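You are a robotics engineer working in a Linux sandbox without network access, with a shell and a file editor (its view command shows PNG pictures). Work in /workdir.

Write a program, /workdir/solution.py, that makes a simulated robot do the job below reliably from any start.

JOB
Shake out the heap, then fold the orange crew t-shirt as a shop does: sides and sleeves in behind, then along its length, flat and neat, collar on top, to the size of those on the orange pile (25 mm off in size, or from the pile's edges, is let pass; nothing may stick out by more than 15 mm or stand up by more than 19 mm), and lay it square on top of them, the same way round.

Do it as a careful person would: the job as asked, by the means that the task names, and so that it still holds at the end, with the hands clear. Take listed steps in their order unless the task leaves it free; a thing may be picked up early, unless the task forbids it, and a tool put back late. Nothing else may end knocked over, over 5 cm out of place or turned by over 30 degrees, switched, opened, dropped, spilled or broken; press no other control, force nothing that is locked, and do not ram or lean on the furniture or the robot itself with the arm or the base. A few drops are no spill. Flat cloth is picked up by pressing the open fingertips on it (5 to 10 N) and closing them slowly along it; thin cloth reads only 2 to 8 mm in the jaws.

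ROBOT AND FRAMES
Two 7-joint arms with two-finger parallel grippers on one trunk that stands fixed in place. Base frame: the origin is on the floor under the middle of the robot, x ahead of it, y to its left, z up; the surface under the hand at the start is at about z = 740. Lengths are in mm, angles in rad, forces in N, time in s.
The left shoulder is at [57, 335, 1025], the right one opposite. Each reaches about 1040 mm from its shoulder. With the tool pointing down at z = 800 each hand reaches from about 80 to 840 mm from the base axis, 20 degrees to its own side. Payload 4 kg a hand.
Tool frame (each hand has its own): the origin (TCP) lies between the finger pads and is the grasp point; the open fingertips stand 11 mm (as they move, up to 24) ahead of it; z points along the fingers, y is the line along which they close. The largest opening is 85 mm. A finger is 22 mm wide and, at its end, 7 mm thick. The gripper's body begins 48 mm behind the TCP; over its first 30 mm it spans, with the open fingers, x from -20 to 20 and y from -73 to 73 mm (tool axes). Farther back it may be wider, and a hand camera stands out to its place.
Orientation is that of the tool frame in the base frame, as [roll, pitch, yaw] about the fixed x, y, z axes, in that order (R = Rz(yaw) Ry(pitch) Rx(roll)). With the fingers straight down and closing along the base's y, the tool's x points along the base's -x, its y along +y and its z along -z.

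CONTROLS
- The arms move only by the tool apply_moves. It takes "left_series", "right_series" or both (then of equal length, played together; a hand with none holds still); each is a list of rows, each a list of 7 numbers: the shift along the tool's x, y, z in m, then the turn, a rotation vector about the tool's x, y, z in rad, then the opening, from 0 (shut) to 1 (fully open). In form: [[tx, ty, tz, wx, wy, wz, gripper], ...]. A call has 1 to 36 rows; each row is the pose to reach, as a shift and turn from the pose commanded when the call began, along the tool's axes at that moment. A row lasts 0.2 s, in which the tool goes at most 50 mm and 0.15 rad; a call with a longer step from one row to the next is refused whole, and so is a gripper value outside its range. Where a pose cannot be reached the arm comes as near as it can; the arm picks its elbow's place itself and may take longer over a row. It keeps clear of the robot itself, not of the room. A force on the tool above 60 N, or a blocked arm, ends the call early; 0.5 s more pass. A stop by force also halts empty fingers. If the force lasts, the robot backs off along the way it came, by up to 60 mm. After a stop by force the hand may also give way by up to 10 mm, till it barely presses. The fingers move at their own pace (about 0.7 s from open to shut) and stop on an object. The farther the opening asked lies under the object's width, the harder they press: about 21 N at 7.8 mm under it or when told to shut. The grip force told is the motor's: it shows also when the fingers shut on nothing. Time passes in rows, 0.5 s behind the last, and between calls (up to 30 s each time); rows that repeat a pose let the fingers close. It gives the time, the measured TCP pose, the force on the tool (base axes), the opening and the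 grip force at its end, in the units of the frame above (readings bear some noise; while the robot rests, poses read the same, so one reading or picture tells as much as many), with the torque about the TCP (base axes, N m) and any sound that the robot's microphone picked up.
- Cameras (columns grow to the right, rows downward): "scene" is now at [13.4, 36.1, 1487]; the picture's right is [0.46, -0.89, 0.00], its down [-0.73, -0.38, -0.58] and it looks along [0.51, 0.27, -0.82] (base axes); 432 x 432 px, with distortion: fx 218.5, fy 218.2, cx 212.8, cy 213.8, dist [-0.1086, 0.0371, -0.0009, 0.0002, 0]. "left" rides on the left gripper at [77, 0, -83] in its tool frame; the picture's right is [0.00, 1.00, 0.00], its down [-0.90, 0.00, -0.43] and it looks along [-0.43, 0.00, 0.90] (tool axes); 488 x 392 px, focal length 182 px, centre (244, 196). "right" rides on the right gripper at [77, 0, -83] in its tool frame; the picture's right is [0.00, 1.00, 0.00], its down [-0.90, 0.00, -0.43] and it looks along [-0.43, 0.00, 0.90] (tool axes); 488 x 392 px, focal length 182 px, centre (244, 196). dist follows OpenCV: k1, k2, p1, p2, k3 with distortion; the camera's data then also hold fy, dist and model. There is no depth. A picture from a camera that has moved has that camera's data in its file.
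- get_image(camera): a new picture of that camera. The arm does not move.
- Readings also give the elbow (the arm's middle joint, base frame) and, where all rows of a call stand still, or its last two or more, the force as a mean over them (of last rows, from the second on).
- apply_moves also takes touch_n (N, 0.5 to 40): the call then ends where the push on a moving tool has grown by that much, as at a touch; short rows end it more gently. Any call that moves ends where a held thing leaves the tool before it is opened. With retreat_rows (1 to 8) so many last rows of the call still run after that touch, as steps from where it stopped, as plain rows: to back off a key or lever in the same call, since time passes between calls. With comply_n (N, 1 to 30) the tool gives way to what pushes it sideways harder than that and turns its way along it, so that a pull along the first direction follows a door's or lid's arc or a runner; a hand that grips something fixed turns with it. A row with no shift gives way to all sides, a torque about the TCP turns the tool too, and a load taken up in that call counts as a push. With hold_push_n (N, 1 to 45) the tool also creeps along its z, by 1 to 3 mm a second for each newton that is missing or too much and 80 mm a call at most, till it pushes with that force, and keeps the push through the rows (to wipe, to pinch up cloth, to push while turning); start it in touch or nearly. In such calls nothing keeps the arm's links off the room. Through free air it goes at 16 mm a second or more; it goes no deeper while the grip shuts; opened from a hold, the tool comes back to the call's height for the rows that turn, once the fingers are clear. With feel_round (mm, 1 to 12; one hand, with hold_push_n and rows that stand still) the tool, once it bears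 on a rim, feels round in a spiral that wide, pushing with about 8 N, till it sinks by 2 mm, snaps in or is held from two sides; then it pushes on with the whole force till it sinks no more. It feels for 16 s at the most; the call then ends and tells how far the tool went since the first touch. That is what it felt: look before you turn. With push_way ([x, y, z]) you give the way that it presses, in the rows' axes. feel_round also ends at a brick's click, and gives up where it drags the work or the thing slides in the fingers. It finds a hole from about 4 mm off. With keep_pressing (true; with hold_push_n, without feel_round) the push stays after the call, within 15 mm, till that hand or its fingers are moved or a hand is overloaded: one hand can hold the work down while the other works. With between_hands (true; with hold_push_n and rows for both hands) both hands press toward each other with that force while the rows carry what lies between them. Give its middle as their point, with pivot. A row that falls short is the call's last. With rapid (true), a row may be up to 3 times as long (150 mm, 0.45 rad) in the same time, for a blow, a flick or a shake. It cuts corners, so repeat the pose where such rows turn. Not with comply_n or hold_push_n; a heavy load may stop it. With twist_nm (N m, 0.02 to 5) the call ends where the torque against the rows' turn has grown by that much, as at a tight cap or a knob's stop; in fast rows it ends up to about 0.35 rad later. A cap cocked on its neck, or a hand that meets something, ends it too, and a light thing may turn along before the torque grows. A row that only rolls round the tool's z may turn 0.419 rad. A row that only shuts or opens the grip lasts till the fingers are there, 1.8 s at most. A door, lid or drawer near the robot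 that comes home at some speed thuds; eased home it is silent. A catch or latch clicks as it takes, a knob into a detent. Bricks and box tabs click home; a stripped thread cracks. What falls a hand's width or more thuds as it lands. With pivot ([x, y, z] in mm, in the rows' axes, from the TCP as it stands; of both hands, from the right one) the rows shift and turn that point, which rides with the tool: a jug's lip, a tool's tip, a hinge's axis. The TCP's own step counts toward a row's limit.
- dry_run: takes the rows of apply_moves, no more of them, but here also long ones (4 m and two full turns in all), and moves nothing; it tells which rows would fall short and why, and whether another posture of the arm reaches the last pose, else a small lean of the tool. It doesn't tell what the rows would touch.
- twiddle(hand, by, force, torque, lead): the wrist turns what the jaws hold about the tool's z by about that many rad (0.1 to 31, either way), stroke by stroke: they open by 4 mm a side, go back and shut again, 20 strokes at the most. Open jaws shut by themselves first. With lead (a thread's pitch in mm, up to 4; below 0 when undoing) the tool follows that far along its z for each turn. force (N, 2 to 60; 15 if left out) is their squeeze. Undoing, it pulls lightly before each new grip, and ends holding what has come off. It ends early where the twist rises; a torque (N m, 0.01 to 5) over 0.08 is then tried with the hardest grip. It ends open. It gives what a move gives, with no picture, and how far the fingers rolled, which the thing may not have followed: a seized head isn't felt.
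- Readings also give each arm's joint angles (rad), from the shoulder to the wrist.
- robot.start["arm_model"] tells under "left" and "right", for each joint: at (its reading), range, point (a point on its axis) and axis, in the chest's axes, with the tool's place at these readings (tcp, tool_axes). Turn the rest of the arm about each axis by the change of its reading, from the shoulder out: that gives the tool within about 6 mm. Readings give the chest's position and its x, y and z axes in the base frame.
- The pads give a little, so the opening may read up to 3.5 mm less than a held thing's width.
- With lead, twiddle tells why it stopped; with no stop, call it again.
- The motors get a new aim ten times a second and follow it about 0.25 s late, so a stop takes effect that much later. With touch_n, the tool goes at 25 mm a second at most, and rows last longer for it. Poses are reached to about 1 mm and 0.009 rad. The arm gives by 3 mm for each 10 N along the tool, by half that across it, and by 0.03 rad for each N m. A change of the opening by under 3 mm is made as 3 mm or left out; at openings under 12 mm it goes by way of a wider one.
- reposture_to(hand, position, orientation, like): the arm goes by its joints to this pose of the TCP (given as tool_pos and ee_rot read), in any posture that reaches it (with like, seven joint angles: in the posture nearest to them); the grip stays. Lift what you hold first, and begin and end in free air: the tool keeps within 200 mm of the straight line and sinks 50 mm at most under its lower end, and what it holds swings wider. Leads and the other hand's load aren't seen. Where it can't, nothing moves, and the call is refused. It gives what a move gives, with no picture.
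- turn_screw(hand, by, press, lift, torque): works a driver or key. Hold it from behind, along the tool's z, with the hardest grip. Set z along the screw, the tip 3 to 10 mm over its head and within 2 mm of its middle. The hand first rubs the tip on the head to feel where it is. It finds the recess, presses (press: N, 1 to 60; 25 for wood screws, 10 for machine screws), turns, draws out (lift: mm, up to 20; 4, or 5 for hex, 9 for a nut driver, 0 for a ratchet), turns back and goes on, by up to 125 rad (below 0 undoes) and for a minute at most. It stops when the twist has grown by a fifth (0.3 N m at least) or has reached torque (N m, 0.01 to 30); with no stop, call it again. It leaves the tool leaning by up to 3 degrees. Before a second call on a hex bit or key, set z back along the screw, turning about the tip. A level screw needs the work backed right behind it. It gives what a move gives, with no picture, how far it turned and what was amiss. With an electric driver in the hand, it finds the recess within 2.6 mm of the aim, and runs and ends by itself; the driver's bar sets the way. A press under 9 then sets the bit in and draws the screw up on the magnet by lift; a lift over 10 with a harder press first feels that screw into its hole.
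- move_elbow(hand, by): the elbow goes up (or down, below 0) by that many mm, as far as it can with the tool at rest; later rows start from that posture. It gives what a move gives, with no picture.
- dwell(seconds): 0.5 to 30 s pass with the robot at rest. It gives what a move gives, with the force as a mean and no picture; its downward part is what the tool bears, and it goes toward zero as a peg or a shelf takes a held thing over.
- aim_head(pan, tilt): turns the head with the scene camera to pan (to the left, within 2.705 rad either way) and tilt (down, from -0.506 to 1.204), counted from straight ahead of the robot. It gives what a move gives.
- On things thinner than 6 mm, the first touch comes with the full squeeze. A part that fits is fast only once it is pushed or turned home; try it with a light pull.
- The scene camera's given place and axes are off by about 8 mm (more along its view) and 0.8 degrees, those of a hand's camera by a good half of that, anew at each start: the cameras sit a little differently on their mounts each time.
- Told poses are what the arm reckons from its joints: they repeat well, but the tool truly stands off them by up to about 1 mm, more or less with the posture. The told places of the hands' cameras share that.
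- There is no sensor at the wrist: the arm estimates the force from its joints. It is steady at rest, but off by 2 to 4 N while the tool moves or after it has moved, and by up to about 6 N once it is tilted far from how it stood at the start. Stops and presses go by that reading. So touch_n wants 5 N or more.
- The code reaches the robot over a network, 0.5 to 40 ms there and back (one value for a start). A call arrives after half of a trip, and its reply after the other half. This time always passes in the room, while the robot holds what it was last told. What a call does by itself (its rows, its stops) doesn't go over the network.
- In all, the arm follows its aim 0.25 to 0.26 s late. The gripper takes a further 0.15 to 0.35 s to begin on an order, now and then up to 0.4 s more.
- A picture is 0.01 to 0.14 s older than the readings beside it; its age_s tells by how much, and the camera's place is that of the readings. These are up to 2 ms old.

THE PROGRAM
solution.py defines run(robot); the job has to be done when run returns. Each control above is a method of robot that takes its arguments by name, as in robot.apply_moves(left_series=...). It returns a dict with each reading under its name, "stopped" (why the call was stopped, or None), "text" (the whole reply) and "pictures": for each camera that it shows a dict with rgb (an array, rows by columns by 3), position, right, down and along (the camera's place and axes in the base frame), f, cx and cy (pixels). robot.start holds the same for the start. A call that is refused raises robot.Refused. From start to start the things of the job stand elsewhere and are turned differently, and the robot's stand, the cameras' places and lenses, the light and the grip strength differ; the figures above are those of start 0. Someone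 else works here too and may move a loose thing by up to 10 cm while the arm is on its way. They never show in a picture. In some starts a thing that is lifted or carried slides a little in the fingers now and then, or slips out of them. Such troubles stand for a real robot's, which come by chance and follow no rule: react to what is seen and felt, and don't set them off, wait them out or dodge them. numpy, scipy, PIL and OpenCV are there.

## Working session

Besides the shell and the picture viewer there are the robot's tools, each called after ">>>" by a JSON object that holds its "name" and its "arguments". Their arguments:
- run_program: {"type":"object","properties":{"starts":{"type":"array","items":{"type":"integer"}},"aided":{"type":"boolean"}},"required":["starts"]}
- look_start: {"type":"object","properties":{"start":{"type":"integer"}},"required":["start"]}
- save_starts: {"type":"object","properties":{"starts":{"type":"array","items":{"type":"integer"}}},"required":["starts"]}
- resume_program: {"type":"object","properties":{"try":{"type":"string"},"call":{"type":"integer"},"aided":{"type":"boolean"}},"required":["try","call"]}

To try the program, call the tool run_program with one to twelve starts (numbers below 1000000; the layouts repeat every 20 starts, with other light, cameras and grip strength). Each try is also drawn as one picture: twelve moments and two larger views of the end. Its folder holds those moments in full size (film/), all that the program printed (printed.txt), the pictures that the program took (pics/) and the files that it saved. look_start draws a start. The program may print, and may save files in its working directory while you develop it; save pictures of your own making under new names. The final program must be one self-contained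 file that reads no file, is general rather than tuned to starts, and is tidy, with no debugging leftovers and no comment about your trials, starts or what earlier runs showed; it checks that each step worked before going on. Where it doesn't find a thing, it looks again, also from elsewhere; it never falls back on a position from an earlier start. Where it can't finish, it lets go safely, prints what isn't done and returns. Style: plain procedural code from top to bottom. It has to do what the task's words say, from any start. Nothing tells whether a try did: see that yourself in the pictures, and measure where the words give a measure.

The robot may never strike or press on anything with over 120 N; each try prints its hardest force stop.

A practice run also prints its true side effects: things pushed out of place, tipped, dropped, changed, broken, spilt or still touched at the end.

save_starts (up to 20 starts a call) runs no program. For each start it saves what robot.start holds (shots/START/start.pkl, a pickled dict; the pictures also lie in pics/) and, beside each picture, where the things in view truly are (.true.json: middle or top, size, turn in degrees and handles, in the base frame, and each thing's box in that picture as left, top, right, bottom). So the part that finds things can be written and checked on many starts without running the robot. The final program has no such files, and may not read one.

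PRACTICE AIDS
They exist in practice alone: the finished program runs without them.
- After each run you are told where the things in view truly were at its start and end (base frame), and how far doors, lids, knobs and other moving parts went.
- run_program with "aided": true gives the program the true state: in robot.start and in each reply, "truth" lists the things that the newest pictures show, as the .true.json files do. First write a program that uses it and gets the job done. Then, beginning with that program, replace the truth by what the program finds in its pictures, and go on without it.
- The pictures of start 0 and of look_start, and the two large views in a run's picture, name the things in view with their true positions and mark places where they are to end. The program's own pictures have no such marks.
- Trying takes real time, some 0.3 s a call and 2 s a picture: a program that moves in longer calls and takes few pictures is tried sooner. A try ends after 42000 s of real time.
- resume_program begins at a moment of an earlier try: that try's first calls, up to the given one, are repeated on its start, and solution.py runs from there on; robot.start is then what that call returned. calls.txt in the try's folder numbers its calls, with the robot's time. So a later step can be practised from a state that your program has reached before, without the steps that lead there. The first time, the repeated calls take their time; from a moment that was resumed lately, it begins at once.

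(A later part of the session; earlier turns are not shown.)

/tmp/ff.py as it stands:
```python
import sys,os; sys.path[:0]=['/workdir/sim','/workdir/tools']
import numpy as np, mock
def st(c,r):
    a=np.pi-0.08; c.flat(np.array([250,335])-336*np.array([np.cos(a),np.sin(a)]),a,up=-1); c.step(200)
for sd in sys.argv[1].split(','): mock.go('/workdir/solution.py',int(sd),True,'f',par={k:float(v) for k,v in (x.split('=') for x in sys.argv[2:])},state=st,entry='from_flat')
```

View /workdir/view/s1.png

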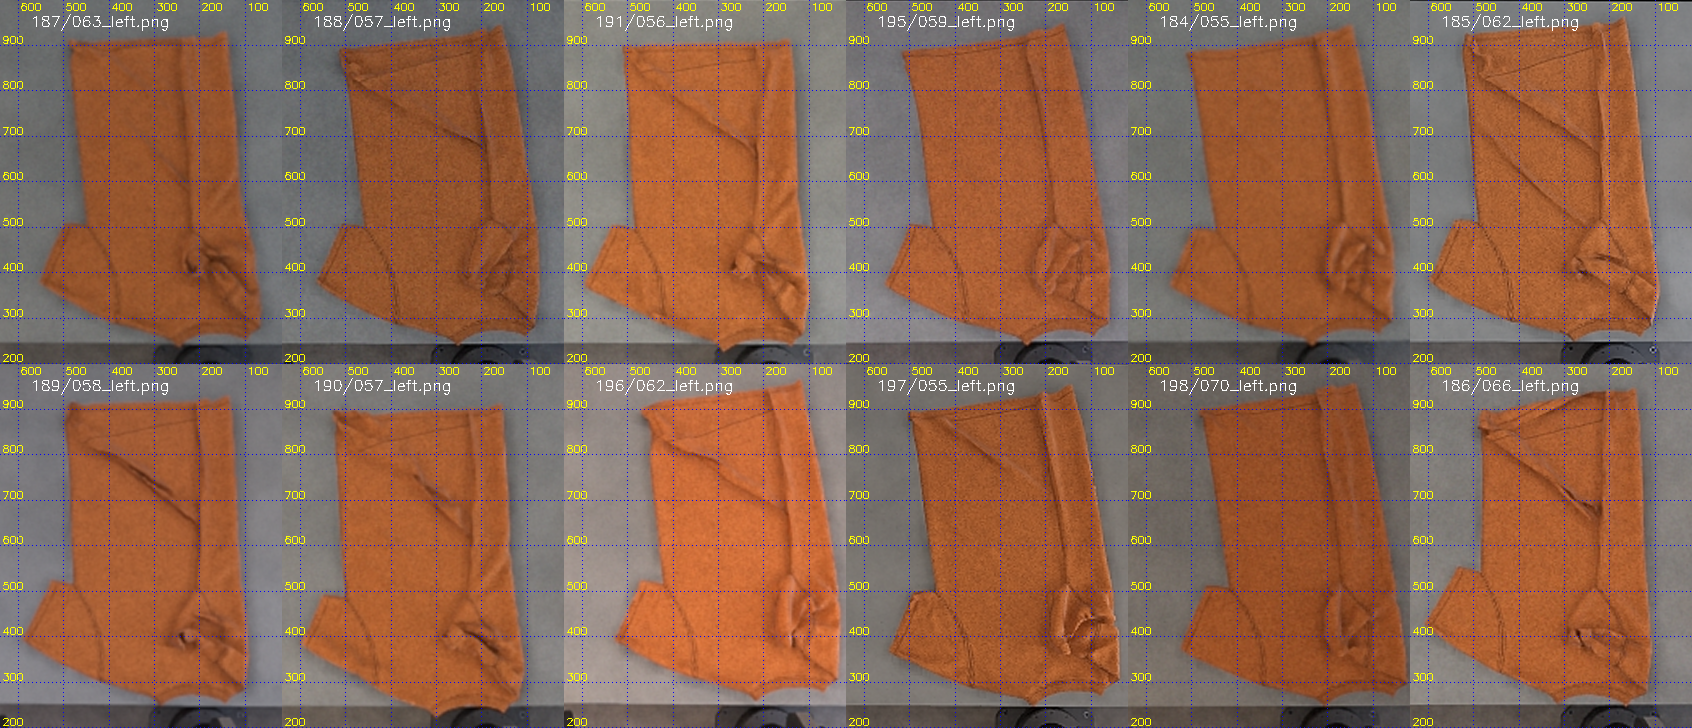

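```bash
cd /workdir; cat tools/ff.py; sed -n 1,200p sim/mock.py
```

```text
import sys,os; sys.path[:0]=['/workdir/sim','/workdir/tools']
import numpy as np, mock
def st(c,r):
    a=np.pi+0.07; c.flat(np.array([930,250])+336*np.array([np.cos(a),np.sin(a)]),a,up=-1); c.step(200)
for sd in sys.argv[1].split(','): mock.go('/workdir/solution.py',int(sd),True,'f',par={k:float(v) for k,v in (x.split('=') for x in sys.argv[2:])},state=st,entry='from_flat')
import numpy as np, cv2, pickle, sys, os, time, json, copy
sys.path[:0]=['/workdir/sim','/workdir/tools']
from scipy.spatial.transform import Rotation as Rot
from PIL import Image
import cloth, kin, vz
from cloth import K, v4, BOX, BT, fingers, tipz
H=('left','right'); DT=0.025
class Refused(Exception): pass
def tube(a,b,r,n=8):
    d=(b-a)/np.linalg.norm(b-a); u=np.cross(d,[.3,.5,.81]); u/=np.linalg.norm(u); w=np.cross(d,u); t=np.arange(n)*2*np.pi/n
    ring=np.cos(t)[:,None]*u+np.sin(t)[:,None]*w; m=7
    P=np.vstack([a-d*r+ring*r*.4]+[a+(b-a)*k/(m-3)+ring*r for k in range(m-2)]+[b+d*r+ring*r*.4])
    return P,np.array([[[j*n+i,j*n+(i+1)%n,j*n+n+i],[j*n+(i+1)%n,j*n+n+(i+1)%n,j*n+n+i]] for j in range(m-1) for i in range(n)]).reshape(-1,3)
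def texture(g):
    T=np.ones((2,800,1000),np.float32); t=np.zeros((800,1000),np.uint8); cv2.putText(t,'GUTTER CREW',(408,int(800-g['neck'][1]+g.get('pr',215))),0,.85,255,4); T[0]-=t/255*.65
    for s,d in enumerate((g['fd'],g['bd'])):
        t=np.zeros((800,1000),np.uint8); cv2.ellipse(t,(500,int(800-g['neck'][1])),(int(g['neck'][0])+10,int(d)+10),0,0,180,255,22); T[s]-=t/255*.15; T[s,778:781]*=.7
    return T
class Robot:
    Refused=Refused
    def __init__(s,seed,out,aided=False,par=None,state=None):
        s.rng=r=np.random.default_rng(seed); s.out=out; os.makedirs(out+'/pics',exist_ok=True); s.aided=aided; s.n=0; s.t=0.; s.active=0.; s.frames=[]; s.minc={}; s.maxF=0
        st=pickle.load(open(f'/workdir/shots/{seed%20}/start.pkl','rb')); s.c=c=cloth.Cloth(par={**cloth.PAR,**(par or {})}); s.tex=texture(c.geo); s.slip=(par or {}).get('slip',0)
        s.head=list(st['head pan, tilt']); s.sc={k:v for k,v in st['pictures']['scene'].items() if k!='rgb'}; s.a={}
        for h in H:
            q=np.array(st[h+'_joint angles']); p,R,_,_=kin.fk(h,q); pc=st['pictures'][h]; p0=np.array(st[h+'_tool_pos']); R0=Rot.from_euler('xyz',st[h+'_ee_rot']).as_matrix()
            s.a[h]=dict(q=q,p=p,R=R,cp=p.copy(),cR=R.copy(),f=[(p.copy(),R.copy())]*2,w=85.,g=85.,pin=None,F=np.zeros(3),sq=0.,stall=False,
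                        mount=(R0.T@(pc['position']-p0),R0.T@np.stack([pc['right'],pc['down'],pc['along']],1)))
        s.err={k:(r.normal(0,e/1.7,3),Rot.from_rotvec(r.normal(0,np.radians(e/10)/1.7,3)).as_matrix()) for k,e in(('scene',8),('left',4.5),('right',4.5))}
        s.gain=r.uniform(.7,1.1)*r.uniform(.93,1.07,3)
        piles=[(588,-189,-91),(668,-250,-77),(656,-302,-75),(614,-313,-90),(578,-208,-86),(616,-203,-93),(514,-189,-105),(574,-299,-86),(650,-230,-82),(619,-314,-88),(545,-185,-103),(640,-280,-90),(746,-200,-100),(677,-324,-83),(570,-188,-100),(530,-201,-91),(555,-248,-102),(576,-252,-78),(549,-217,-83),(630,-250,-88)]
        x,y,a=piles[seed%20]; a=np.radians(a+90); s.pile=(np.array([x,y]),a); c.box[8:12]=[x/1000,y/1000,np.cos(a),np.sin(a)]
        s.quiet=0; s.sync(True)
        if isinstance(state,np.ndarray): c.x[:c.nc]=state; s.quiet=99
        elif state is not None: state(c,r)
        else: s.heap(seed)
        s.start=s.reply(None,['scene','left','right']); s.start['arm_model']=st['arm_model']
    def heap(s,seed):
        c=s.c; f=f'/workdir/sim/heaps/{c.nc}_{seed%40}.npy'; r=np.random.default_rng(seed%40)
        if not os.path.exists(f):
            c.flat(np.array([600,330]),r.uniform(0,6.3),z=1450); i=r.integers(c.nc); c.x[:c.nc,:2]+=[.46,.25]-c.x[i,:2]; c.w[i]=0; c.par[5]=4; c.step(600); c.par[5]=c.P['damp']
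            for k in range(140): c.v[i]=[.15*np.cos(k/9),.15*np.sin(k/9),-.19,0]; c.step(10)
            c.w[i]=c.w0[i]; c.step(600); c.x[:c.nc,:2]+=[.46,.25]-c.x[:c.nc,:2].mean(0); c.step(100); os.makedirs('/workdir/sim/heaps',exist_ok=True); np.save(f,c.x[:c.nc])
        c.x[:c.nc]=np.load(f); c.v[:]=0; s.quiet=99
        if seed<100:
            f=f[:-4]+'s.npy'
            if not os.path.exists(f):
                c.flat(np.array([600,330]),r.uniform(0,6.3),z=1560); i=c.keys[3]; c.x[:c.nc,:2]+=[.46,.25]-c.x[i,:2]; c.w[i]=0; c.par[5]=4; c.step(600); c.par[5]=c.P['damp']; d=np.array([0,1.])
                for k in range(140): c.v[i]=[.15*np.cos(k/9),.15*np.sin(k/9),-.18,0]; c.step(10)
                c.v[i,:3]=(np.r_[c.x[:c.nc,:2].mean(0)+d*.2,.76]-c.x[i,:3])/1.0; c.step(400); c.w[i]=c.w0[i]; c.step(400)
                a=(-2.15 if seed%2 else 1.0)-np.arctan2(d[1],d[0]); Q=c.x[:c.nc,:2]-c.x[:c.nc,:2].mean(0); c.x[:c.nc,:2]=Q@np.array([[np.cos(a),np.sin(a)],[-np.sin(a),np.cos(a)]])+[.47,.25]; np.save(f,c.x[:c.nc])
            c.x[:c.nc]=np.load(f); c.v[:]=0
    def sync(s,jump=False):
        c=s.c; cap=[]
        for k,h in enumerate(H):
            a=s.a[h]; sl=slice(c.nc+32*k,c.nc+32*k+32); X=(fingers(a['w'])@a['R'].T+a['p'])/1000
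            if a.get('ghost',-9)>s.t-DT*1.5:
                L=(c.x[:c.nc,:3]*1000-a['p'])@a['R']
                if a['w']<30 or((np.abs(L[:,0])<35)&(np.abs(L[:,1])<a['w']/2+35)&(L[:,2]<tipz(a['w'])+12)&(L[:,2]>-90)).any(): a['ghost']=max(a['ghost'],s.t+.05)
                c.x[sl,:3]=X+(2 if a['ghost']>s.t else 0); c.v[sl]=0
            elif jump: c.x[sl,:3]=X; c.v[sl]=0
            else: c.v[sl,:3]=(X-c.x[sl,:3])/DT
            if a['pin'] is not None and not jump: i,L=a['pin']; c.v[i,:3]=((L@a['R'].T+a['p'])/1000-c.x[i,:3])/DT
            for p,q,r in kin.caps(h,a['q'])[:5]: cap+=[[*(p/1000),r/1000],[*((q-p)/1000),0]]
        c.cap=np.array(cap); c.ncap=len(cap)//2
    def support(s,P):
        c=s.c; z=740.; d=P[:2]-s.pile[0]; a=s.pile[1]
        if abs(d@[np.cos(a),np.sin(a)])<186 and abs(d@[-np.sin(a),np.cos(a)])<143: z=779.
        if P[0]<245 or P[1]>790: return 0.
        if P[2]>z+45: return z
        X=c.x[c.tr][:,:,:3]*1000-P; cr=X[:,:,0]*np.roll(X[:,:,1],1,1)-X[:,:,1]*np.roll(X[:,:,0],1,1); zz=X[:,:,2].mean(1)
        n=int((((cr>0).all(1)|(cr<0).all(1))&(zz<6)&(zz>z-P[2]-5)).sum()); th=c.par[1]*1000
        return z+(th*(.5+n*.8) if n else 0)
    def tick(s,aims):
        c=s.c; s.t+=DT
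        for k,h in enumerate(H):
            a=s.a[h]; p,R=aims[h]
            for j in range(2):
                fp,fR=a['f'][j]; p=fp+(p-fp)*.19; R=fR@Rot.from_rotvec(Rot.from_matrix(fR.T@R).as_rotvec()*.19).as_matrix(); a['f']=[(p,R) if i==j else a['f'][i] for i in range(2)]
            if a['g']>a['w']+.5:
                a['w']=min(a['g'],a['w']+121*DT); a['stall']=False
                if a['pin'] is not None: c.w[a['pin'][0]]=c.w0[0]; a['pin']=None; a['ghost']=s.t+.9
            elif a['g']<a['w']-.1 and not a['stall']:
                if a['sq']<2.5 or a['w']>40: a['w']=max(a['g'],a['w']-(121 if a['w']>25 else 60)*DT)
                if a['w']<=40 and(a['sq']>=2.5 or a['w']<3): a['stall']=True; s.pin(h)
            if a['pin'] is not None and s.slip and s.rng.random()<s.slip*DT: c.w[a['pin'][0]]=c.w0[0]; a['pin']=None; a['ghost']=s.t+.2; a['w']=14.; a['g0']=a['g']; a['g']=14.; a['ts']=s.t; print('  [mock] slip',h)
            if 'ts' in a and s.t>a['ts']+1: a.pop('ts'); a['g']=min(a['g'],a['g0']); a['stall']=False
            a['F']=np.zeros(3)
            if p[2]<850:
                t=tipz(a['w']); tips=np.array([[x,sy*(a['w']/2+y),t] for sy in(-1,1) for x,y in((-11,0),(11,0),(-11,7),(11,7))])@R.T+p
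                pen=max(s.support(T)-T[2] for T in(tips[np.argmin(tips[:4,2])],tips[4+np.argmin(tips[4:,2])]))
                if pen>0: p=p+[0,0,pen]; a['F'][2]=pen*3.3; s.maxF=max(s.maxF,pen*3.3)
            if np.abs(p-a['p']).max()>.02 or np.abs(R-a['R']).max()>1e-4:
                q=kin.ik(h,a['q'],p,R,4); d=q-a['q']; a['q']=a['q']+d*min(1,2.5*DT/(np.abs(d).max()+1e-9)); a['p'],a['R'],_,_=kin.fk(h,a['q'])
        s.T=0.
        if all(s.a[h]['pin'] is not None for h in H):
            i,j=(s.a[h]['pin'][0] for h in H); d=lambda Q:np.linalg.norm(Q[i][:,None]-Q[j][None],axis=2); s.T=max(0,.3*((d(c.x[:,:3])*1000-d(c.uv[:,:2])).max()+20))
        X=c.x[:c.nc,:3]*1000; near=min(np.linalg.norm(X-s.a[h]['p'],axis=1).min() for h in H)<90
        if near or s.quiet<12:
            s.sync(); c.out[:]=0; c.step(10); s.active+=DT; s.quiet=s.quiet+1 if np.quantile(np.abs(c.v[:c.nc]).max(1),.98)<.008 and not near else 0
            for k,h in enumerate(H): y=s.a[h]['R'][:,1]; s.a[h]['sq']=min(-c.out[2*k,:3]@y,c.out[2*k+1,:3]@y)/50/2.5e-7
        else: s.sync(True)
        if round(s.t/DT)%8==0:
            for k,v in kin.clearance(s.a['left']['q'],s.a['right']['q']).items():
                if v<s.minc.get(k,(1e9,))[0]: s.minc[k]=(round(v),round(s.t,1))
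        if round(s.t/DT)%20==0: s.frames.append((s.t,(c.x[:c.nc,:3]*1000).astype(np.float32),{h:(s.a[h]['q'].copy(),s.a[h]['w']) for h in H}))
    def pin(s,h):
        c=s.c; a=s.a[h]; L=(c.x[:c.nc,:3]*1000-a['p'])@a['R']; t=tipz(a['w']); e=c.ed[:c.ne]; ids=[]
        for u in np.linspace(0,1,7):
            Q=L[e[:,0]]*(1-u)+L[e[:,1]]*u; ok=(np.abs(Q[:,0])<11)&(np.abs(Q[:,1])<a['w']/2+3)&(Q[:,2]<t-1)&(Q[:,2]>t-38); ids+=list(e[ok,int(u>.5)])
        T=a['p']+a['R']@[-11*np.sign(a['R'][2,0])*min(1,abs(a['R'][2,0])*3),0,t]; X=c.x[:c.nc,:3]*1000; d=np.linalg.norm((X-T)*[1,1,.4],axis=1)
        for sd in(1,-1):
            m=np.where(c.uv[:,2]*sd>=0,d,99)
            if m.min()<21: ids+=list(np.where(m<max(m.min()+3,14))[0])
        i=np.array([k for k in np.unique(ids) if c.w[k]>0],int)
        if len(i): a['pin']=(i,L[i]); c.w[i]=0
        print('  [mock] pin',h,'w %.1f'%a['w'],c.uv[i].round().astype(int).tolist()[:14] if len(i)<15 else (len(i),c.uv[i].min(0).round(),c.uv[i].max(0).round()))
    def aims(s): return {h:(s.a[h]['cp'],s.a[h]['cR']) for h in H}
    def wait(s,T):
        for _ in range(int(round(T/DT))): s.tick(s.aims())
    def apply_moves(s,left_series=None,right_series=None,rapid=False,touch_n=None,hold_push_n=None,push_way=None,keep_pressing=False):
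        ser={h:np.array(x,float) for h,x in zip(H,(left_series,right_series)) if x is not None}; n=len(next(iter(ser.values()))); k=3 if rapid else 1; stop=None; rows={}
        for h,x in ser.items():
            R=Rot.from_rotvec(np.vstack([np.zeros(3),x[:,3:6]])); d=np.diff(np.vstack([np.zeros(3),x[:,:3]]),axis=0); dr=(R[:-1].inv()*R[1:]).as_rotvec(); an=np.linalg.norm(dr,axis=1)
            roll=(np.abs(dr[:,:2]).max(1)<1e-3)&(an<.419)&(np.linalg.norm(d,axis=1)<1e-4)
            if len(x)!=n or not 1<=n<=36 or np.linalg.norm(d,axis=1).max()>.05*k+1e-6 or ((an>.15*k+1e-6)&~roll).any() or x[:,6].min()<0 or x[:,6].max()>1 or(rapid and hold_push_n): raise Refused(f'bad rows {h} {len(x)} {np.linalg.norm(d,axis=1).max()} {an.max()}')
            a=s.a[h]; rows[h]=[(a['cp']+a['cR']@r[:3]*1000,a['cR']@Rot.from_rotvec(r[3:6]).as_matrix(),r[6]*85) for r in x]
        off={h:np.zeros(3) for h in ser}; F0={h:s.a[h]['F'][2] for h in ser}; way={h:s.a[h]['cR']@np.array(push_way if push_way is not None else[0,0,1.]) for h in ser}
        for i in range(n):
            fr={h:(s.a[h]['cp']-off[h],s.a[h]['cR']) for h in ser}; dist=max(np.linalg.norm(rows[h][i][0]-fr[h][0]) for h in ser); ang=max(np.abs(rows[h][i][1]-fr[h][1]).max() for h in ser)
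            grip=any(abs(rows[h][i][2]-s.a[h]['g'])>1 for h in ser)and dist<.1 and ang<1e-3; m=int(max(.2,dist/25 if touch_n else 0)/DT+.5); j=0
            for h in ser:
                if 'ts' not in s.a[h]: s.a[h]['g']=rows[h][i][2]
            while j<m or(grip and j<72 and(j<14 or any(abs(s.a[h]['w']-s.a[h]['g'])>.6 and not s.a[h]['stall'] for h in ser))):
                j+=1; t=min(1,j/m)
                for h in ser:
                    a=s.a[h]
                    if hold_push_n:
                        e=hold_push_n-a['F'][2]; v=max(16,2*e) if a['F'][2]==0 else 2*e
                        if a['g']<a['w']-.6 and not a['stall']: v=min(v,0)*3
                        off[h]=off[h]+way[h]*v*DT
                    a['cp']=fr[h][0]+(rows[h][i][0]-fr[h][0])*t+off[h]; a['cR']=fr[h][1]@Rot.from_rotvec(Rot.from_matrix(fr[h][1].T@rows[h][i][1]).as_rotvec()*t).as_matrix()
                s.tick(s.aims())
                if (touch_n and s.T>touch_n) or any(s.a[h]['F'][2]-F0[h]>(touch_n or 60) for h in ser): stop='touch' if touch_n else 'force'; break
            if stop:
                for h in ser: s.a[h]['cp']=s.a[h]['p']-[0,0,2.*(s.a[h]['F'][2]>0)]
                break
        s.wait(.5)
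        for h in ser:
            a=s.a[h]; e=np.linalg.norm(a['cp']-a['p']); er=Rot.from_matrix(a['cR'].T@a['R']).magnitude()
            if (e>6 and a['F'][2]==0) or er>.05: print('  [mock] SHORT',h,round(e),round(er,2),a['cp'].round(),a['q'].round(2)); a['cp'],a['cR']=a['p'].copy(),a['R'].copy()
        return s.reply(stop)
    def reposture_to(s,hand,position,orientation,like=None):
        a=s.a[hand]; R=Rot.from_euler('xyz',orientation).as_matrix(); q=kin.ik(hand,np.array(like,float),np.array(position,float),R,60); q0=a['q'].copy(); n=int((.5+np.abs(q-q0).max()/1.5)/DT)
        if np.linalg.norm(kin.fk(hand,q)[0]-position)>3: raise Refused('no posture')
        for k in range(1,n+1):
            a['q']=q0+(q-q0)*(1-np.cos(np.pi*k/n))/2; a['p'],a['R'],_,_=kin.fk(hand,a['q']); a['cp'],a['cR']=a['p'].copy(),a['R'].copy(); a['f']=[(a['p'].copy(),a['R'].copy())]*2; s.tick(s.aims())
        s.wait(.5); return s.reply(None)
    def dwell(s,seconds): s.wait(seconds); return s.reply(None)
    def aim_head(s,pan,tilt): d=max(abs(pan-s.head[0]),abs(tilt-s.head[1])); s.head=[pan,tilt]; s.wait(.6+d*1.5); return s.reply(None)
    def get_image(s,camera): return s.reply(None,[camera])
    def camera(s,cam):
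        if cam=='scene':
            p,t=s.head; f=np.array([np.cos(p),np.sin(p),0]); r=np.array([np.sin(p),-np.cos(p),0]); al=f*np.cos(t)-np.array([0,0,np.sin(t)]); dn=np.cross(al,r)
            return {**s.sc,'position':np.array([-56.5,0,1555.7])+al*101.4-dn*24.7,'right':r,'down':dn,'along':al}
        a=s.a[cam]; A=a['R']@a['mount'][1]; return dict(position=a['p']+a['R']@a['mount'][0],right=A[:,0],down=A[:,1],along=A[:,2],f=181.7,cx=244.,cy=196.)
    def render(s,p,W,Hh,X=None,arms=None):
        c=s.c; X=c.x[:c.nc,:3]*1000 if X is None else X; arms=arms or{h:(s.a[h]['q'],s.a[h]['w']) for h in H}
        u,v=np.meshgrid(np.arange(W),np.arange(Hh)); x=(u-p['cx'])/p['f']; y=(v-p['cy'])/p.get('fy',p['f'])
        if p.get('dist') is not None: q=cv2.undistortPoints(np.stack([x,y],-1).reshape(-1,1,2),np.eye(3),np.array(p['dist'])).reshape(Hh,W,2); x,y=q[...,0],q[...,1]
        D=p['along']+x[...,None]*p['right']+y[...,None]*p['down']; o=p['position']; t=(740-o[2])/np.minimum(D[...,2],-1e-6); P=o+D*t[...,None]
        tab=(t>0)&(P[...,0]>245)&(P[...,0]<1040)&(P[...,1]<790); zb=np.where(tab,t+1,1e9).ravel(); img=np.where(tab[...,None],[135,140,142],np.where((P[...,0]>1040)[...,None],[175,172,172],[105,98,95])).astype(np.float32).reshape(-1,3)
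        ob=np.zeros((W*Hh,4)); ib=np.full(W*Hh,-1,np.int32); parts=[]
        def draw(V,T,at,id0):
            z=(V-o)@p['along']; uv=vz.project(p,V); bad=(z<12)|(np.linalg.norm(V-o,axis=1)>z*(2.2 if 'dist' in p else 9)); K.raster(v4(np.c_[np.nan_to_num(uv),np.where(bad,-1,z)]),at,np.ascontiguousarray(T,np.int32),len(T),W,Hh,zb,ob,ib,id0)
        N=np.cross(X[c.tr[:,1]]-X[c.tr[:,0]],X[c.tr[:,2]]-X[c.tr[:,0]]); N/=np.linalg.norm(N,axis=1)[:,None]+1e-9; sg=np.sign(((o-X[c.tr[:,0]])*N).sum(1)); lit=(N*sg[:,None])@np.array([-.3,.2,.93])
        draw(X,c.tr,v4(np.concatenate([c.uv[c.tr][:,:,:2],np.repeat((.72+.28*lit)[:,None,None],3,1),np.repeat(((c.side+0.)+(sg<0)*2)[:,None,None],3,1)],2).reshape(-1,4)),0)
        a=s.pile[1]; f=np.array([np.cos(a),np.sin(a)]); r=np.array([f[1],-f[0]]); g=c.geo; L=g['neck'][1]
        for z in (745,755,765,772,779):
            U=np.array([[0,L-186],[-143,L-372],[143,L-372],[143,L-25],[85,L],[0,L-15],[-85,L],[-143,L-25]],float); T=np.array([[0,i,i%7+1] for i in range(1,8)]); sh=0 if z>760 else 16
            draw(np.c_[s.pile[0]+U[:,:1]*r*.95+((U[:,1:]-L+186+sh)*.925-9)*f,np.full(8,z)],T,v4(np.c_[U[T.ravel()],np.full(21,1 if z==779 else .6)]),0)
        for h in H:
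            q,w=arms[h]; tp,R,_,_=kin.fk(h,q); cp=kin.caps(h,q); F=fingers(w)
            for k in range(4): draw(F[8*k:8*k+8]@R.T+tp,BT,np.zeros((36,4)),100000)
            for sy in(-1,1): draw((BOX*[26,sy*22,45]+[-13,sy*(w/4+22),-95])@R.T+tp,BT,np.zeros((36,4)),100000)
            draw((BOX*[52,76,95]+[-26,-38,-150])@R.T+tp,BT,np.zeros((36,4)),100000)
            for k,(a_,b_,r_) in enumerate(cp[:5]):
                if k==3 or(k in(2,4) and np.linalg.norm(cp[4][0]-o)<70): continue
                V,T=tube(a_,b_,r_); draw(V,T,np.zeros((len(T)*3,4)),200000)
        m=(ib>=0)&(ib<100000); q=ob[m]; sd=np.round(q[:,3]).astype(int); tx=np.where(sd<2,s.tex[sd%2,np.clip(800-q[:,1],0,799).astype(int),np.clip(q[:,0]+500,0,999).astype(int)],.75)
        img[m]=np.where((tx<.5)[:,None],q[:,2:3]*[85,62,52],(q[:,2]*tx)[:,None]*[195,108,55]); img[(ib>=100000)]=28; img[ib>=200000]=170
        return np.clip(cv2.GaussianBlur(img.reshape(Hh,W,3),(0,0),.6)*s.gain+s.rng.normal(0,2,(Hh,W,3)),0,255).astype(np.uint8)
    def reply(s,stop,cams=()):
        s.n+=1; r={'stopped':stop,'text':'','clock':round(s.t,1),'pictures':{},'head pan, tilt':list(s.head)}
        for h in H:
            a=s.a[h]; r.update({h+'_tool_pos':a['p'].round(1).tolist(),h+'_ee_rot':Rot.from_matrix(a['R']).as_euler('xyz').round(3).tolist(),h+'_wrist_force':a['F'].round(1).tolist(),h+'_gripper_width':round(a['w'] if a['pin'] is not None or not a['stall'] else 0.,1),h+'_grasp_force':21. if a['stall'] else 0.,h+'_joint angles':a['q'].round(3).tolist(),h+'_elbow':kin.fk(h,a['q'])[2][3].round(1).tolist()})
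        for cam in cams:
            p=s.camera(cam); dp,dR=s.err[cam]; A=np.stack([p['right'],p['down'],p['along']],1); B=A@dR; tr={**p,'position':p['position']+A@dp,'right':B[:,0],'down':B[:,1],'along':B[:,2]}
            p['rgb']=s.render(tr,*((432,432) if cam=='scene' else(488,392))); r['pictures'][cam]=p; f=f'{s.out}/pics/{s.n-1:03d}_{cam}'
            Image.fromarray(p['rgb']).save(f+'.png',compress_level=1); json.dump({k:np.asarray(v).tolist() for k,v in p.items() if k!='rgb'},open(f+'.json','w')); np.save(f+'.npy',(s.c.x[:s.c.nc,:3]*1000).astype(np.float32))
```

```bash
cd /workdir; cat sim/pins.py; sed -n 1,120p sim/cloth.py; nproc
```

```text
import sys,os,time; sys.path[:0]=['/workdir/sim','/workdir/tools']
import numpy as np, cv2, cloth, mock
from cloth import K,v4
from PIL import Image
class Sim:
    def __init__(s,**par):
        s.c=c=cloth.Cloth(par={**cloth.PAR,**par}); s.tex=mock.texture(c.geo); s.g={}; s.ims=[]; s.t=0; s.pile=None
    @property
    def X(s): return s.c.x[:s.c.nc,:3]*1000
    def setpile(s,x,y,a): s.c.box[8:12]=[x/1000,y/1000,np.cos(a),np.sin(a)]; s.pile=(x,y,a)
    def node(s,u,v): return int(np.argmin(np.linalg.norm(s.c.uv[:,:2]-[u,v],axis=1)))
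    def at(s,u,v): return s.X[s.node(u,v)]
    def grab(s,h,p,r=16,mat=False):
        X=s.X; d=np.linalg.norm((s.c.uv[:,:2] if mat else X[:,:2])-np.array(p[:2]),axis=1); i=np.where(d<max(r,d.min()+5))[0]
        s.g[h]=[i,X[i].mean(0)]; s.c.w[i]=0; return X[i].mean(0)
    def drop(s,*hs):
        for h in hs or list(s.g): s.c.w[s.g.pop(h)[0]]=s.c.w0[0]
    def move(s,speed=250,/,**to):
        T=max(np.linalg.norm(np.array(p)-s.g[h][1]) for h,p in to.items())/speed; n=max(1,int(T/.0025))
        for h,p in to.items(): s.c.v[s.g[h][0],:3]=(np.array(p)-s.g[h][1])/1000/(n*.0025); s.g[h][1]=np.array(p,float)
        s.c.step(n); s.t+=n*.0025
        for h in to: s.c.v[s.g[h][0]]=0
    def wait(s,T): s.c.step(int(T/.0025)); s.t+=T
    def view(s,o,al,r,f,W,H,X=None,height=False):
        c=s.c; X=s.X if X is None else X; dn=np.cross(al,r); z=(X-o)@al; uv=np.c_[W/2+f*((X-o)@r)/z,H/2+f*((X-o)@dn)/z,z]
        N=np.cross(X[c.tr[:,1]]-X[c.tr[:,0]],X[c.tr[:,2]]-X[c.tr[:,0]]); N/=np.linalg.norm(N,axis=1)[:,None]+1e-9; sg=np.sign(((o-X[c.tr[:,0]])*N).sum(1)); lit=(N*sg[:,None])@(np.array([-.45,.35,.82]))
        zb=np.full(W*H,1e9); ob=np.zeros((W*H,4)); ib=np.full(W*H,-1,np.int32)
        K.raster(v4(uv),v4(np.concatenate([c.uv[c.tr][:,:,:2],np.repeat((.6+.4*lit)[:,None,None],3,1),np.repeat(((c.side+0.)+(sg<0)*2)[:,None,None],3,1)],2).reshape(-1,4)),c.tr,len(c.tr),W,H,zb,ob,ib,0)
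        m=ib>=0; q=ob[m]; sd=np.round(q[:,3]).astype(int); tx=np.where(sd<2,s.tex[sd%2,np.clip(800-q[:,1],0,799).astype(int),np.clip(q[:,0]+500,0,999).astype(int)],.7)
        img=np.full((W*H,3),140.); img[m]=(q[:,2]*tx)[:,None]*np.where((sd==0)[:,None],[240,130,60],[225,150,80]); zz=np.where(m,zb,zb[m].max(initial=0)+3).reshape(H,W).astype(np.float32)
        ao=np.clip(1-np.maximum(zz-cv2.GaussianBlur(zz,(0,0),2.5),0)/12,.5,1)
        return np.clip(img.reshape(H,W,3)*ao[...,None],0,255).astype(np.uint8)
    def top(s,c=(620,200),size=1000,px=330,txt='',X=None,below=False):
        k=-1 if below else 1
        im=s.view(np.array([c[0],c[1],740+k*1e5]),np.array([0,0,-1.*k]),np.array([0,-1.*k,0]),1e5*px/size,px,px,X); P=lambda p:(int(px/2-k*(p[1]-c[1])*px/size),int(px/2-(p[0]-c[0])*px/size))
        cv2.line(im,P((245,2000)),P((245,-2000)),(60,60,60))
        if s.pile:
            x,y,a=s.pile; f=np.array([np.cos(a),np.sin(a)]); r=np.array([-f[1],f[0]]); cv2.polylines(im,[np.array([P([x,y]+f*u+r*v) for u,v in((186,143),(186,-143),(-186,-143),(-186,143))])],True,(0,0,255))
        for y in getattr(s,'lines',()): cv2.line(im,P((0,y)),P((1200,y)),(0,120,255))
        cv2.putText(im,txt+' zmax %.0f'%((s.X if X is None else X)[:,2].max()-740),(2,12),0,.42,(255,255,0)); s.ims.append(im); return im
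    def side(s,o=(-100,200,1500),tgt=(560,200,1100),f=280,px=330,txt=''):
        o=np.array(o,float); al=np.array(tgt)-o; al/=np.linalg.norm(al); r=np.cross(al,[0,0,1]); r/=np.linalg.norm(r); im=s.view(o,al,r,f,px,px); cv2.putText(im,txt,(2,12),0,.42,(255,255,0)); s.ims.append(im)
def sheet(ims,cols,name):
    ims=list(ims)
    while len(ims)%cols: ims.append(ims[0]*0)
    Image.fromarray(np.vstack([np.hstack(ims[i:i+cols]) for i in range(0,len(ims),cols)])).save(f'/workdir/view/{name}.png')
import numpy as np, cv2, os
from scipy.spatial import Delaunay
import jit
K=jit.build(os.path.dirname(os.path.abspath(__file__))+'/kern.py')
GEO=dict(hem=(255,0),pit=(255,415),cuff=(298,392),tip=(365,500),sh=(210,620),neck=(75,672),fd=85,bd=22)
PAR=dict(h=24.,B=8e-6,rho=0.2,th=0.0024,mu_c=0.5,mu_t=0.5,mu_g=1.5,damp=1.2,air=0.25,bd=0.02,comp=0.01,sq=0)
def seg(a,b,h):
    a,b=np.array(a,float),np.array(b,float); n=max(1,int(round(np.linalg.norm(b-a)/h))); return [a+(b-a)*k/n for k in range(n)]
def mesh(g,h,sq=0):
    m=lambda p:(-p[0],p[1]); pts=[]; tris=[]; side=[]; idx={}
    for s,dep in ((0,g['fd']),(1,g['bd'])):
        B=[]; nx,ny=g['neck']; na=int(round((np.pi*(nx+dep)/2+20)/h/2))*2
        arc=[np.array([nx*np.cos(t),ny-dep*np.sin(t)]) for t in np.linspace(0,np.pi,na+1)[:-1]]
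        R=[g[k] for k in('hem','pit','cuff','tip','sh','neck')]; Lf=[m(p) for p in R[::-1]]
        for i in range(5): B+=[(p,i!=2 or k==0) for k,p in enumerate(seg(R[i],R[i+1],h))]
        B+=[(p,k==0) for k,p in enumerate(arc)]
        for i in range(5): B+=[(p,i!=2 or k==0) for k,p in enumerate(seg(Lf[i],Lf[i+1],h))]
        B+=[(p,k==0) for k,p in enumerate(seg(Lf[-1],R[0],h))]
        poly=np.array([p for p,_ in B],np.float32); P=list(B)
        hx=510/round(510/h); hy=415/round(415/h)
        for j,y in enumerate(np.arange(hy,900,hy) if sq else np.arange(h*.866,900,h*.866)):
            for x in (np.arange(-30,30)*hx-255%hx*0+(round(510/h)%2)*hx/2 if sq else np.arange(-30,30)*h+(j%2)*h/2):
                if cv2.pointPolygonTest(poly,(float(x),float(y)),True)>.55*h: P.append((np.array([x,y]),False))
        ids=[]
        for p,sh in P:
            k=(round(p[0],2),round(p[1],2),-1 if sh else s)
            if k not in idx: idx[k]=len(pts); pts.append([p[0],p[1],0 if sh else 1-2*s])
            ids.append(idx[k])
        Q=np.array([p for p,_ in P])
        Qd=Q+(np.c_[np.cos(np.pi*Q[:,1]/hy)*np.cos(np.pi*(Q[:,0]+255)/hx)*0+np.cos(np.pi*Q[:,1]/hy)*.01,0*Q[:,0]] if sq else 0)
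        for t in Delaunay(Qd).simplices:
            c=Q[t].mean(0)
            if cv2.pointPolygonTest(poly,(float(c[0]),float(c[1])),True)>1 and abs(np.linalg.det(Q[t[1:]]-Q[t[0]]))>5: tris.append([ids[k] for k in (t if s==0 else t[::-1])]); side.append(s)
    tris=np.array(tris); side=np.array(side); pts=np.array(pts)
    _,keep=np.unique(np.sort(tris,1),axis=0,return_index=True)
    return pts,tris[np.sort(keep)].astype(np.int32),side[np.sort(keep)]
BOX=np.array([[x,y,z] for x in(0,1) for y in(0,1) for z in(0,1)],float)
BT=np.array([[0,1,3],[0,3,2],[4,6,7],[4,7,5],[0,4,5],[0,5,1],[2,3,7],[2,7,6],[0,2,6],[0,6,4],[1,5,7],[1,7,3]])
def tipz(w): return 11+57*(np.sqrt(1-(0.652-(85-w)/114)**2)-0.758)*13/13.5
def fingers(w):
    t=tipz(w); o=[]
    for s in(-1,1):
        o.append(BOX*[22,s*7,38]+[-11,s*w/2,t-38]); b=BOX*[24,s*16,40]+[-12,s*(w/2+3),t-78]; o.append(b)
    return np.vstack(o)
def v4(a): a=np.asarray(a,float); return np.ascontiguousarray(np.concatenate([a,np.zeros(a.shape[:-1]+(4-a.shape[-1],))],-1))
def edges(tr): return np.unique(np.sort(np.vstack([tr[:,[0,1]],tr[:,[1,2]],tr[:,[0,2]]]),1),axis=0)
class Cloth:
    def __init__(s,geo=GEO,par=PAR):
        s.geo,s.P=geo,par; s.uv,s.tr,s.side=mesh(geo,par['h'],par['sq']); s.nc=nc=len(s.uv); s.n=n=nc+64; U=s.uv[:,:2]/1000
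        gt=np.vstack([BT+nc+8*k for k in range(8)]); s.alltr=np.vstack([s.tr,gt]).astype(np.int32)
        e=edges(s.tr); s.ne=len(e); s.el=np.linalg.norm(U[e[:,0]]-U[e[:,1]],axis=1); s.ed=np.vstack([e,edges(gt)]).astype(np.int32)
        a,b=U[s.tr[:,1]]-U[s.tr[:,0]],U[s.tr[:,2]]-U[s.tr[:,0]]; ar=np.abs(a[:,0]*b[:,1]-a[:,1]*b[:,0])/2
        s.w0=np.r_[np.full(nc,nc/(ar.sum()*par['rho'])),np.zeros(64)]; s.w=s.w0.copy(); adj={}
        for k,t in enumerate(s.tr):
            for i in range(3): adj.setdefault(tuple(sorted((t[i],t[(i+1)%3]))),[]).append((k,t[(i+2)%3]))
        bi=[];bw=[]; cot=lambda a,b:a@b/abs(a[0]*b[1]-a[1]*b[0])
        for (i,j),l in adj.items():
            for p in range(len(l)):
              for q in range(p):
                if s.side[l[p][0]]!=s.side[l[q][0]]: continue
                c,d=l[p][1],l[q][1]; e0=U[j]-U[i]; c1,c2,c3,c4=cot(e0,U[c]-U[i]),cot(e0,U[d]-U[i]),cot(-e0,U[c]-U[j]),cot(-e0,U[d]-U[j])
                k=np.array([c3+c4,c1+c2,-c1-c3,-c2-c4])*np.sqrt(par['B']/(ar[l[p][0]]+ar[l[q][0]])); mx=np.abs(k).max(); lim=np.sqrt(par['B']/(.866*(par['h']/1000)**2))*2
                bi.append([i,j,c,d]); bw.append(k*min(1,lim/mx))
        s.bi=np.array(bi,np.int32); s.bw=np.array(bw); s.x=np.zeros((n,4)); s.v=np.zeros((n,4)); s.xp=s.x.copy(); s.fo=s.x.copy(); s.x[nc:,:3]=3+np.random.rand(64,3)*.01
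        s.grp=np.r_[np.zeros(nc),np.repeat(np.arange(4),16)].astype(np.int32); s.out=np.zeros((8,4))
        s.par=np.array([5e-4,par['th'],par['mu_c'],par['mu_t'],par['mu_g'],par['damp'],.74,par['comp'],1e-4]); s.cap=np.zeros((2,4)); s.ncap=0
        s.box=np.array([[.6425,-.21,1,0,.3975,1.,.74,.0],[9,9,1,0,.186,.143,.779,.7],[0.03,0,1,0,.125,.48,.85,.80]]).ravel()
        s.lo=np.zeros((len(s.ed),4)); s.hi=s.lo.copy(); s.st=np.zeros(16385,np.int32); s.it=np.zeros(600000,np.int32)
        s.ci=np.zeros((60000,4),np.int32); s.cw=np.zeros((60000,4)); s.cn=s.cw.copy(); s.hk=np.zeros(2*262144); s.hn=np.zeros((262144,4)); s.tick=5; s.m=0
        near=lambda p,sd=0:int(np.argmin(np.linalg.norm(s.uv-[p[0],p[1],sd],axis=1))); g=geo
        s.keys=[near((-g['hem'][0],0)),near(g['hem']),near((-g['tip'][0],g['tip'][1])),near(g['tip']),near((0,g['neck'][1]-g['bd']),-1)]
    def flat(s,c,yaw,up=1,z=745):
        u=s.uv[:,:2]-[0,s.geo['neck'][1]/2]; f=np.array([np.cos(yaw),np.sin(yaw)]); r=np.array([f[1],-f[0]])*up
        s.x[:s.nc,:2]=(c+u[:,:1]*r+u[:,1:]*f)/1000; s.x[:s.nc,2]=(z+up*s.uv[:,2]*1.5)/1000; s.v[:]=0
    def step(s,k=1):
        T=0.004; th=s.par[1]
        for _ in range(k):
            s.tick+=1
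            K.grid(s.x,s.v,s.alltr,3,len(s.alltr),th+.001,T,s.lo,s.hi,s.st,s.it)
            m=K.vf(s.x,s.v,s.w,s.n,s.nc,s.alltr,th,T,s.lo,s.hi,s.st,s.it,s.ci,s.cw,s.cn,s.hk,s.hn,s.tick)
            K.grid(s.x,s.v,s.ed,2,len(s.ed),th/2+.0004,T,s.lo,s.hi,s.st,s.it)
            s.m=m=K.ee(m,s.x,s.v,s.w,s.nc,s.ed,th,T,s.lo,s.hi,s.st,s.it,s.ci,s.cw,s.cn,s.hk,s.hn,s.tick)
            K.forces(s.x,s.v,s.fo,s.nc,s.bi,s.bw,len(s.bi),s.P['bd']*.1,s.tr,len(s.tr),s.P['air'])
            for j in range(5): K.sub(s.x,s.v,s.xp,s.w,s.fo,s.n,s.nc,s.ed,s.el,s.ne,m,s.ci,s.cw,s.cn,s.par,s.cap,s.ncap,s.box,s.grp,s.out)
2
```

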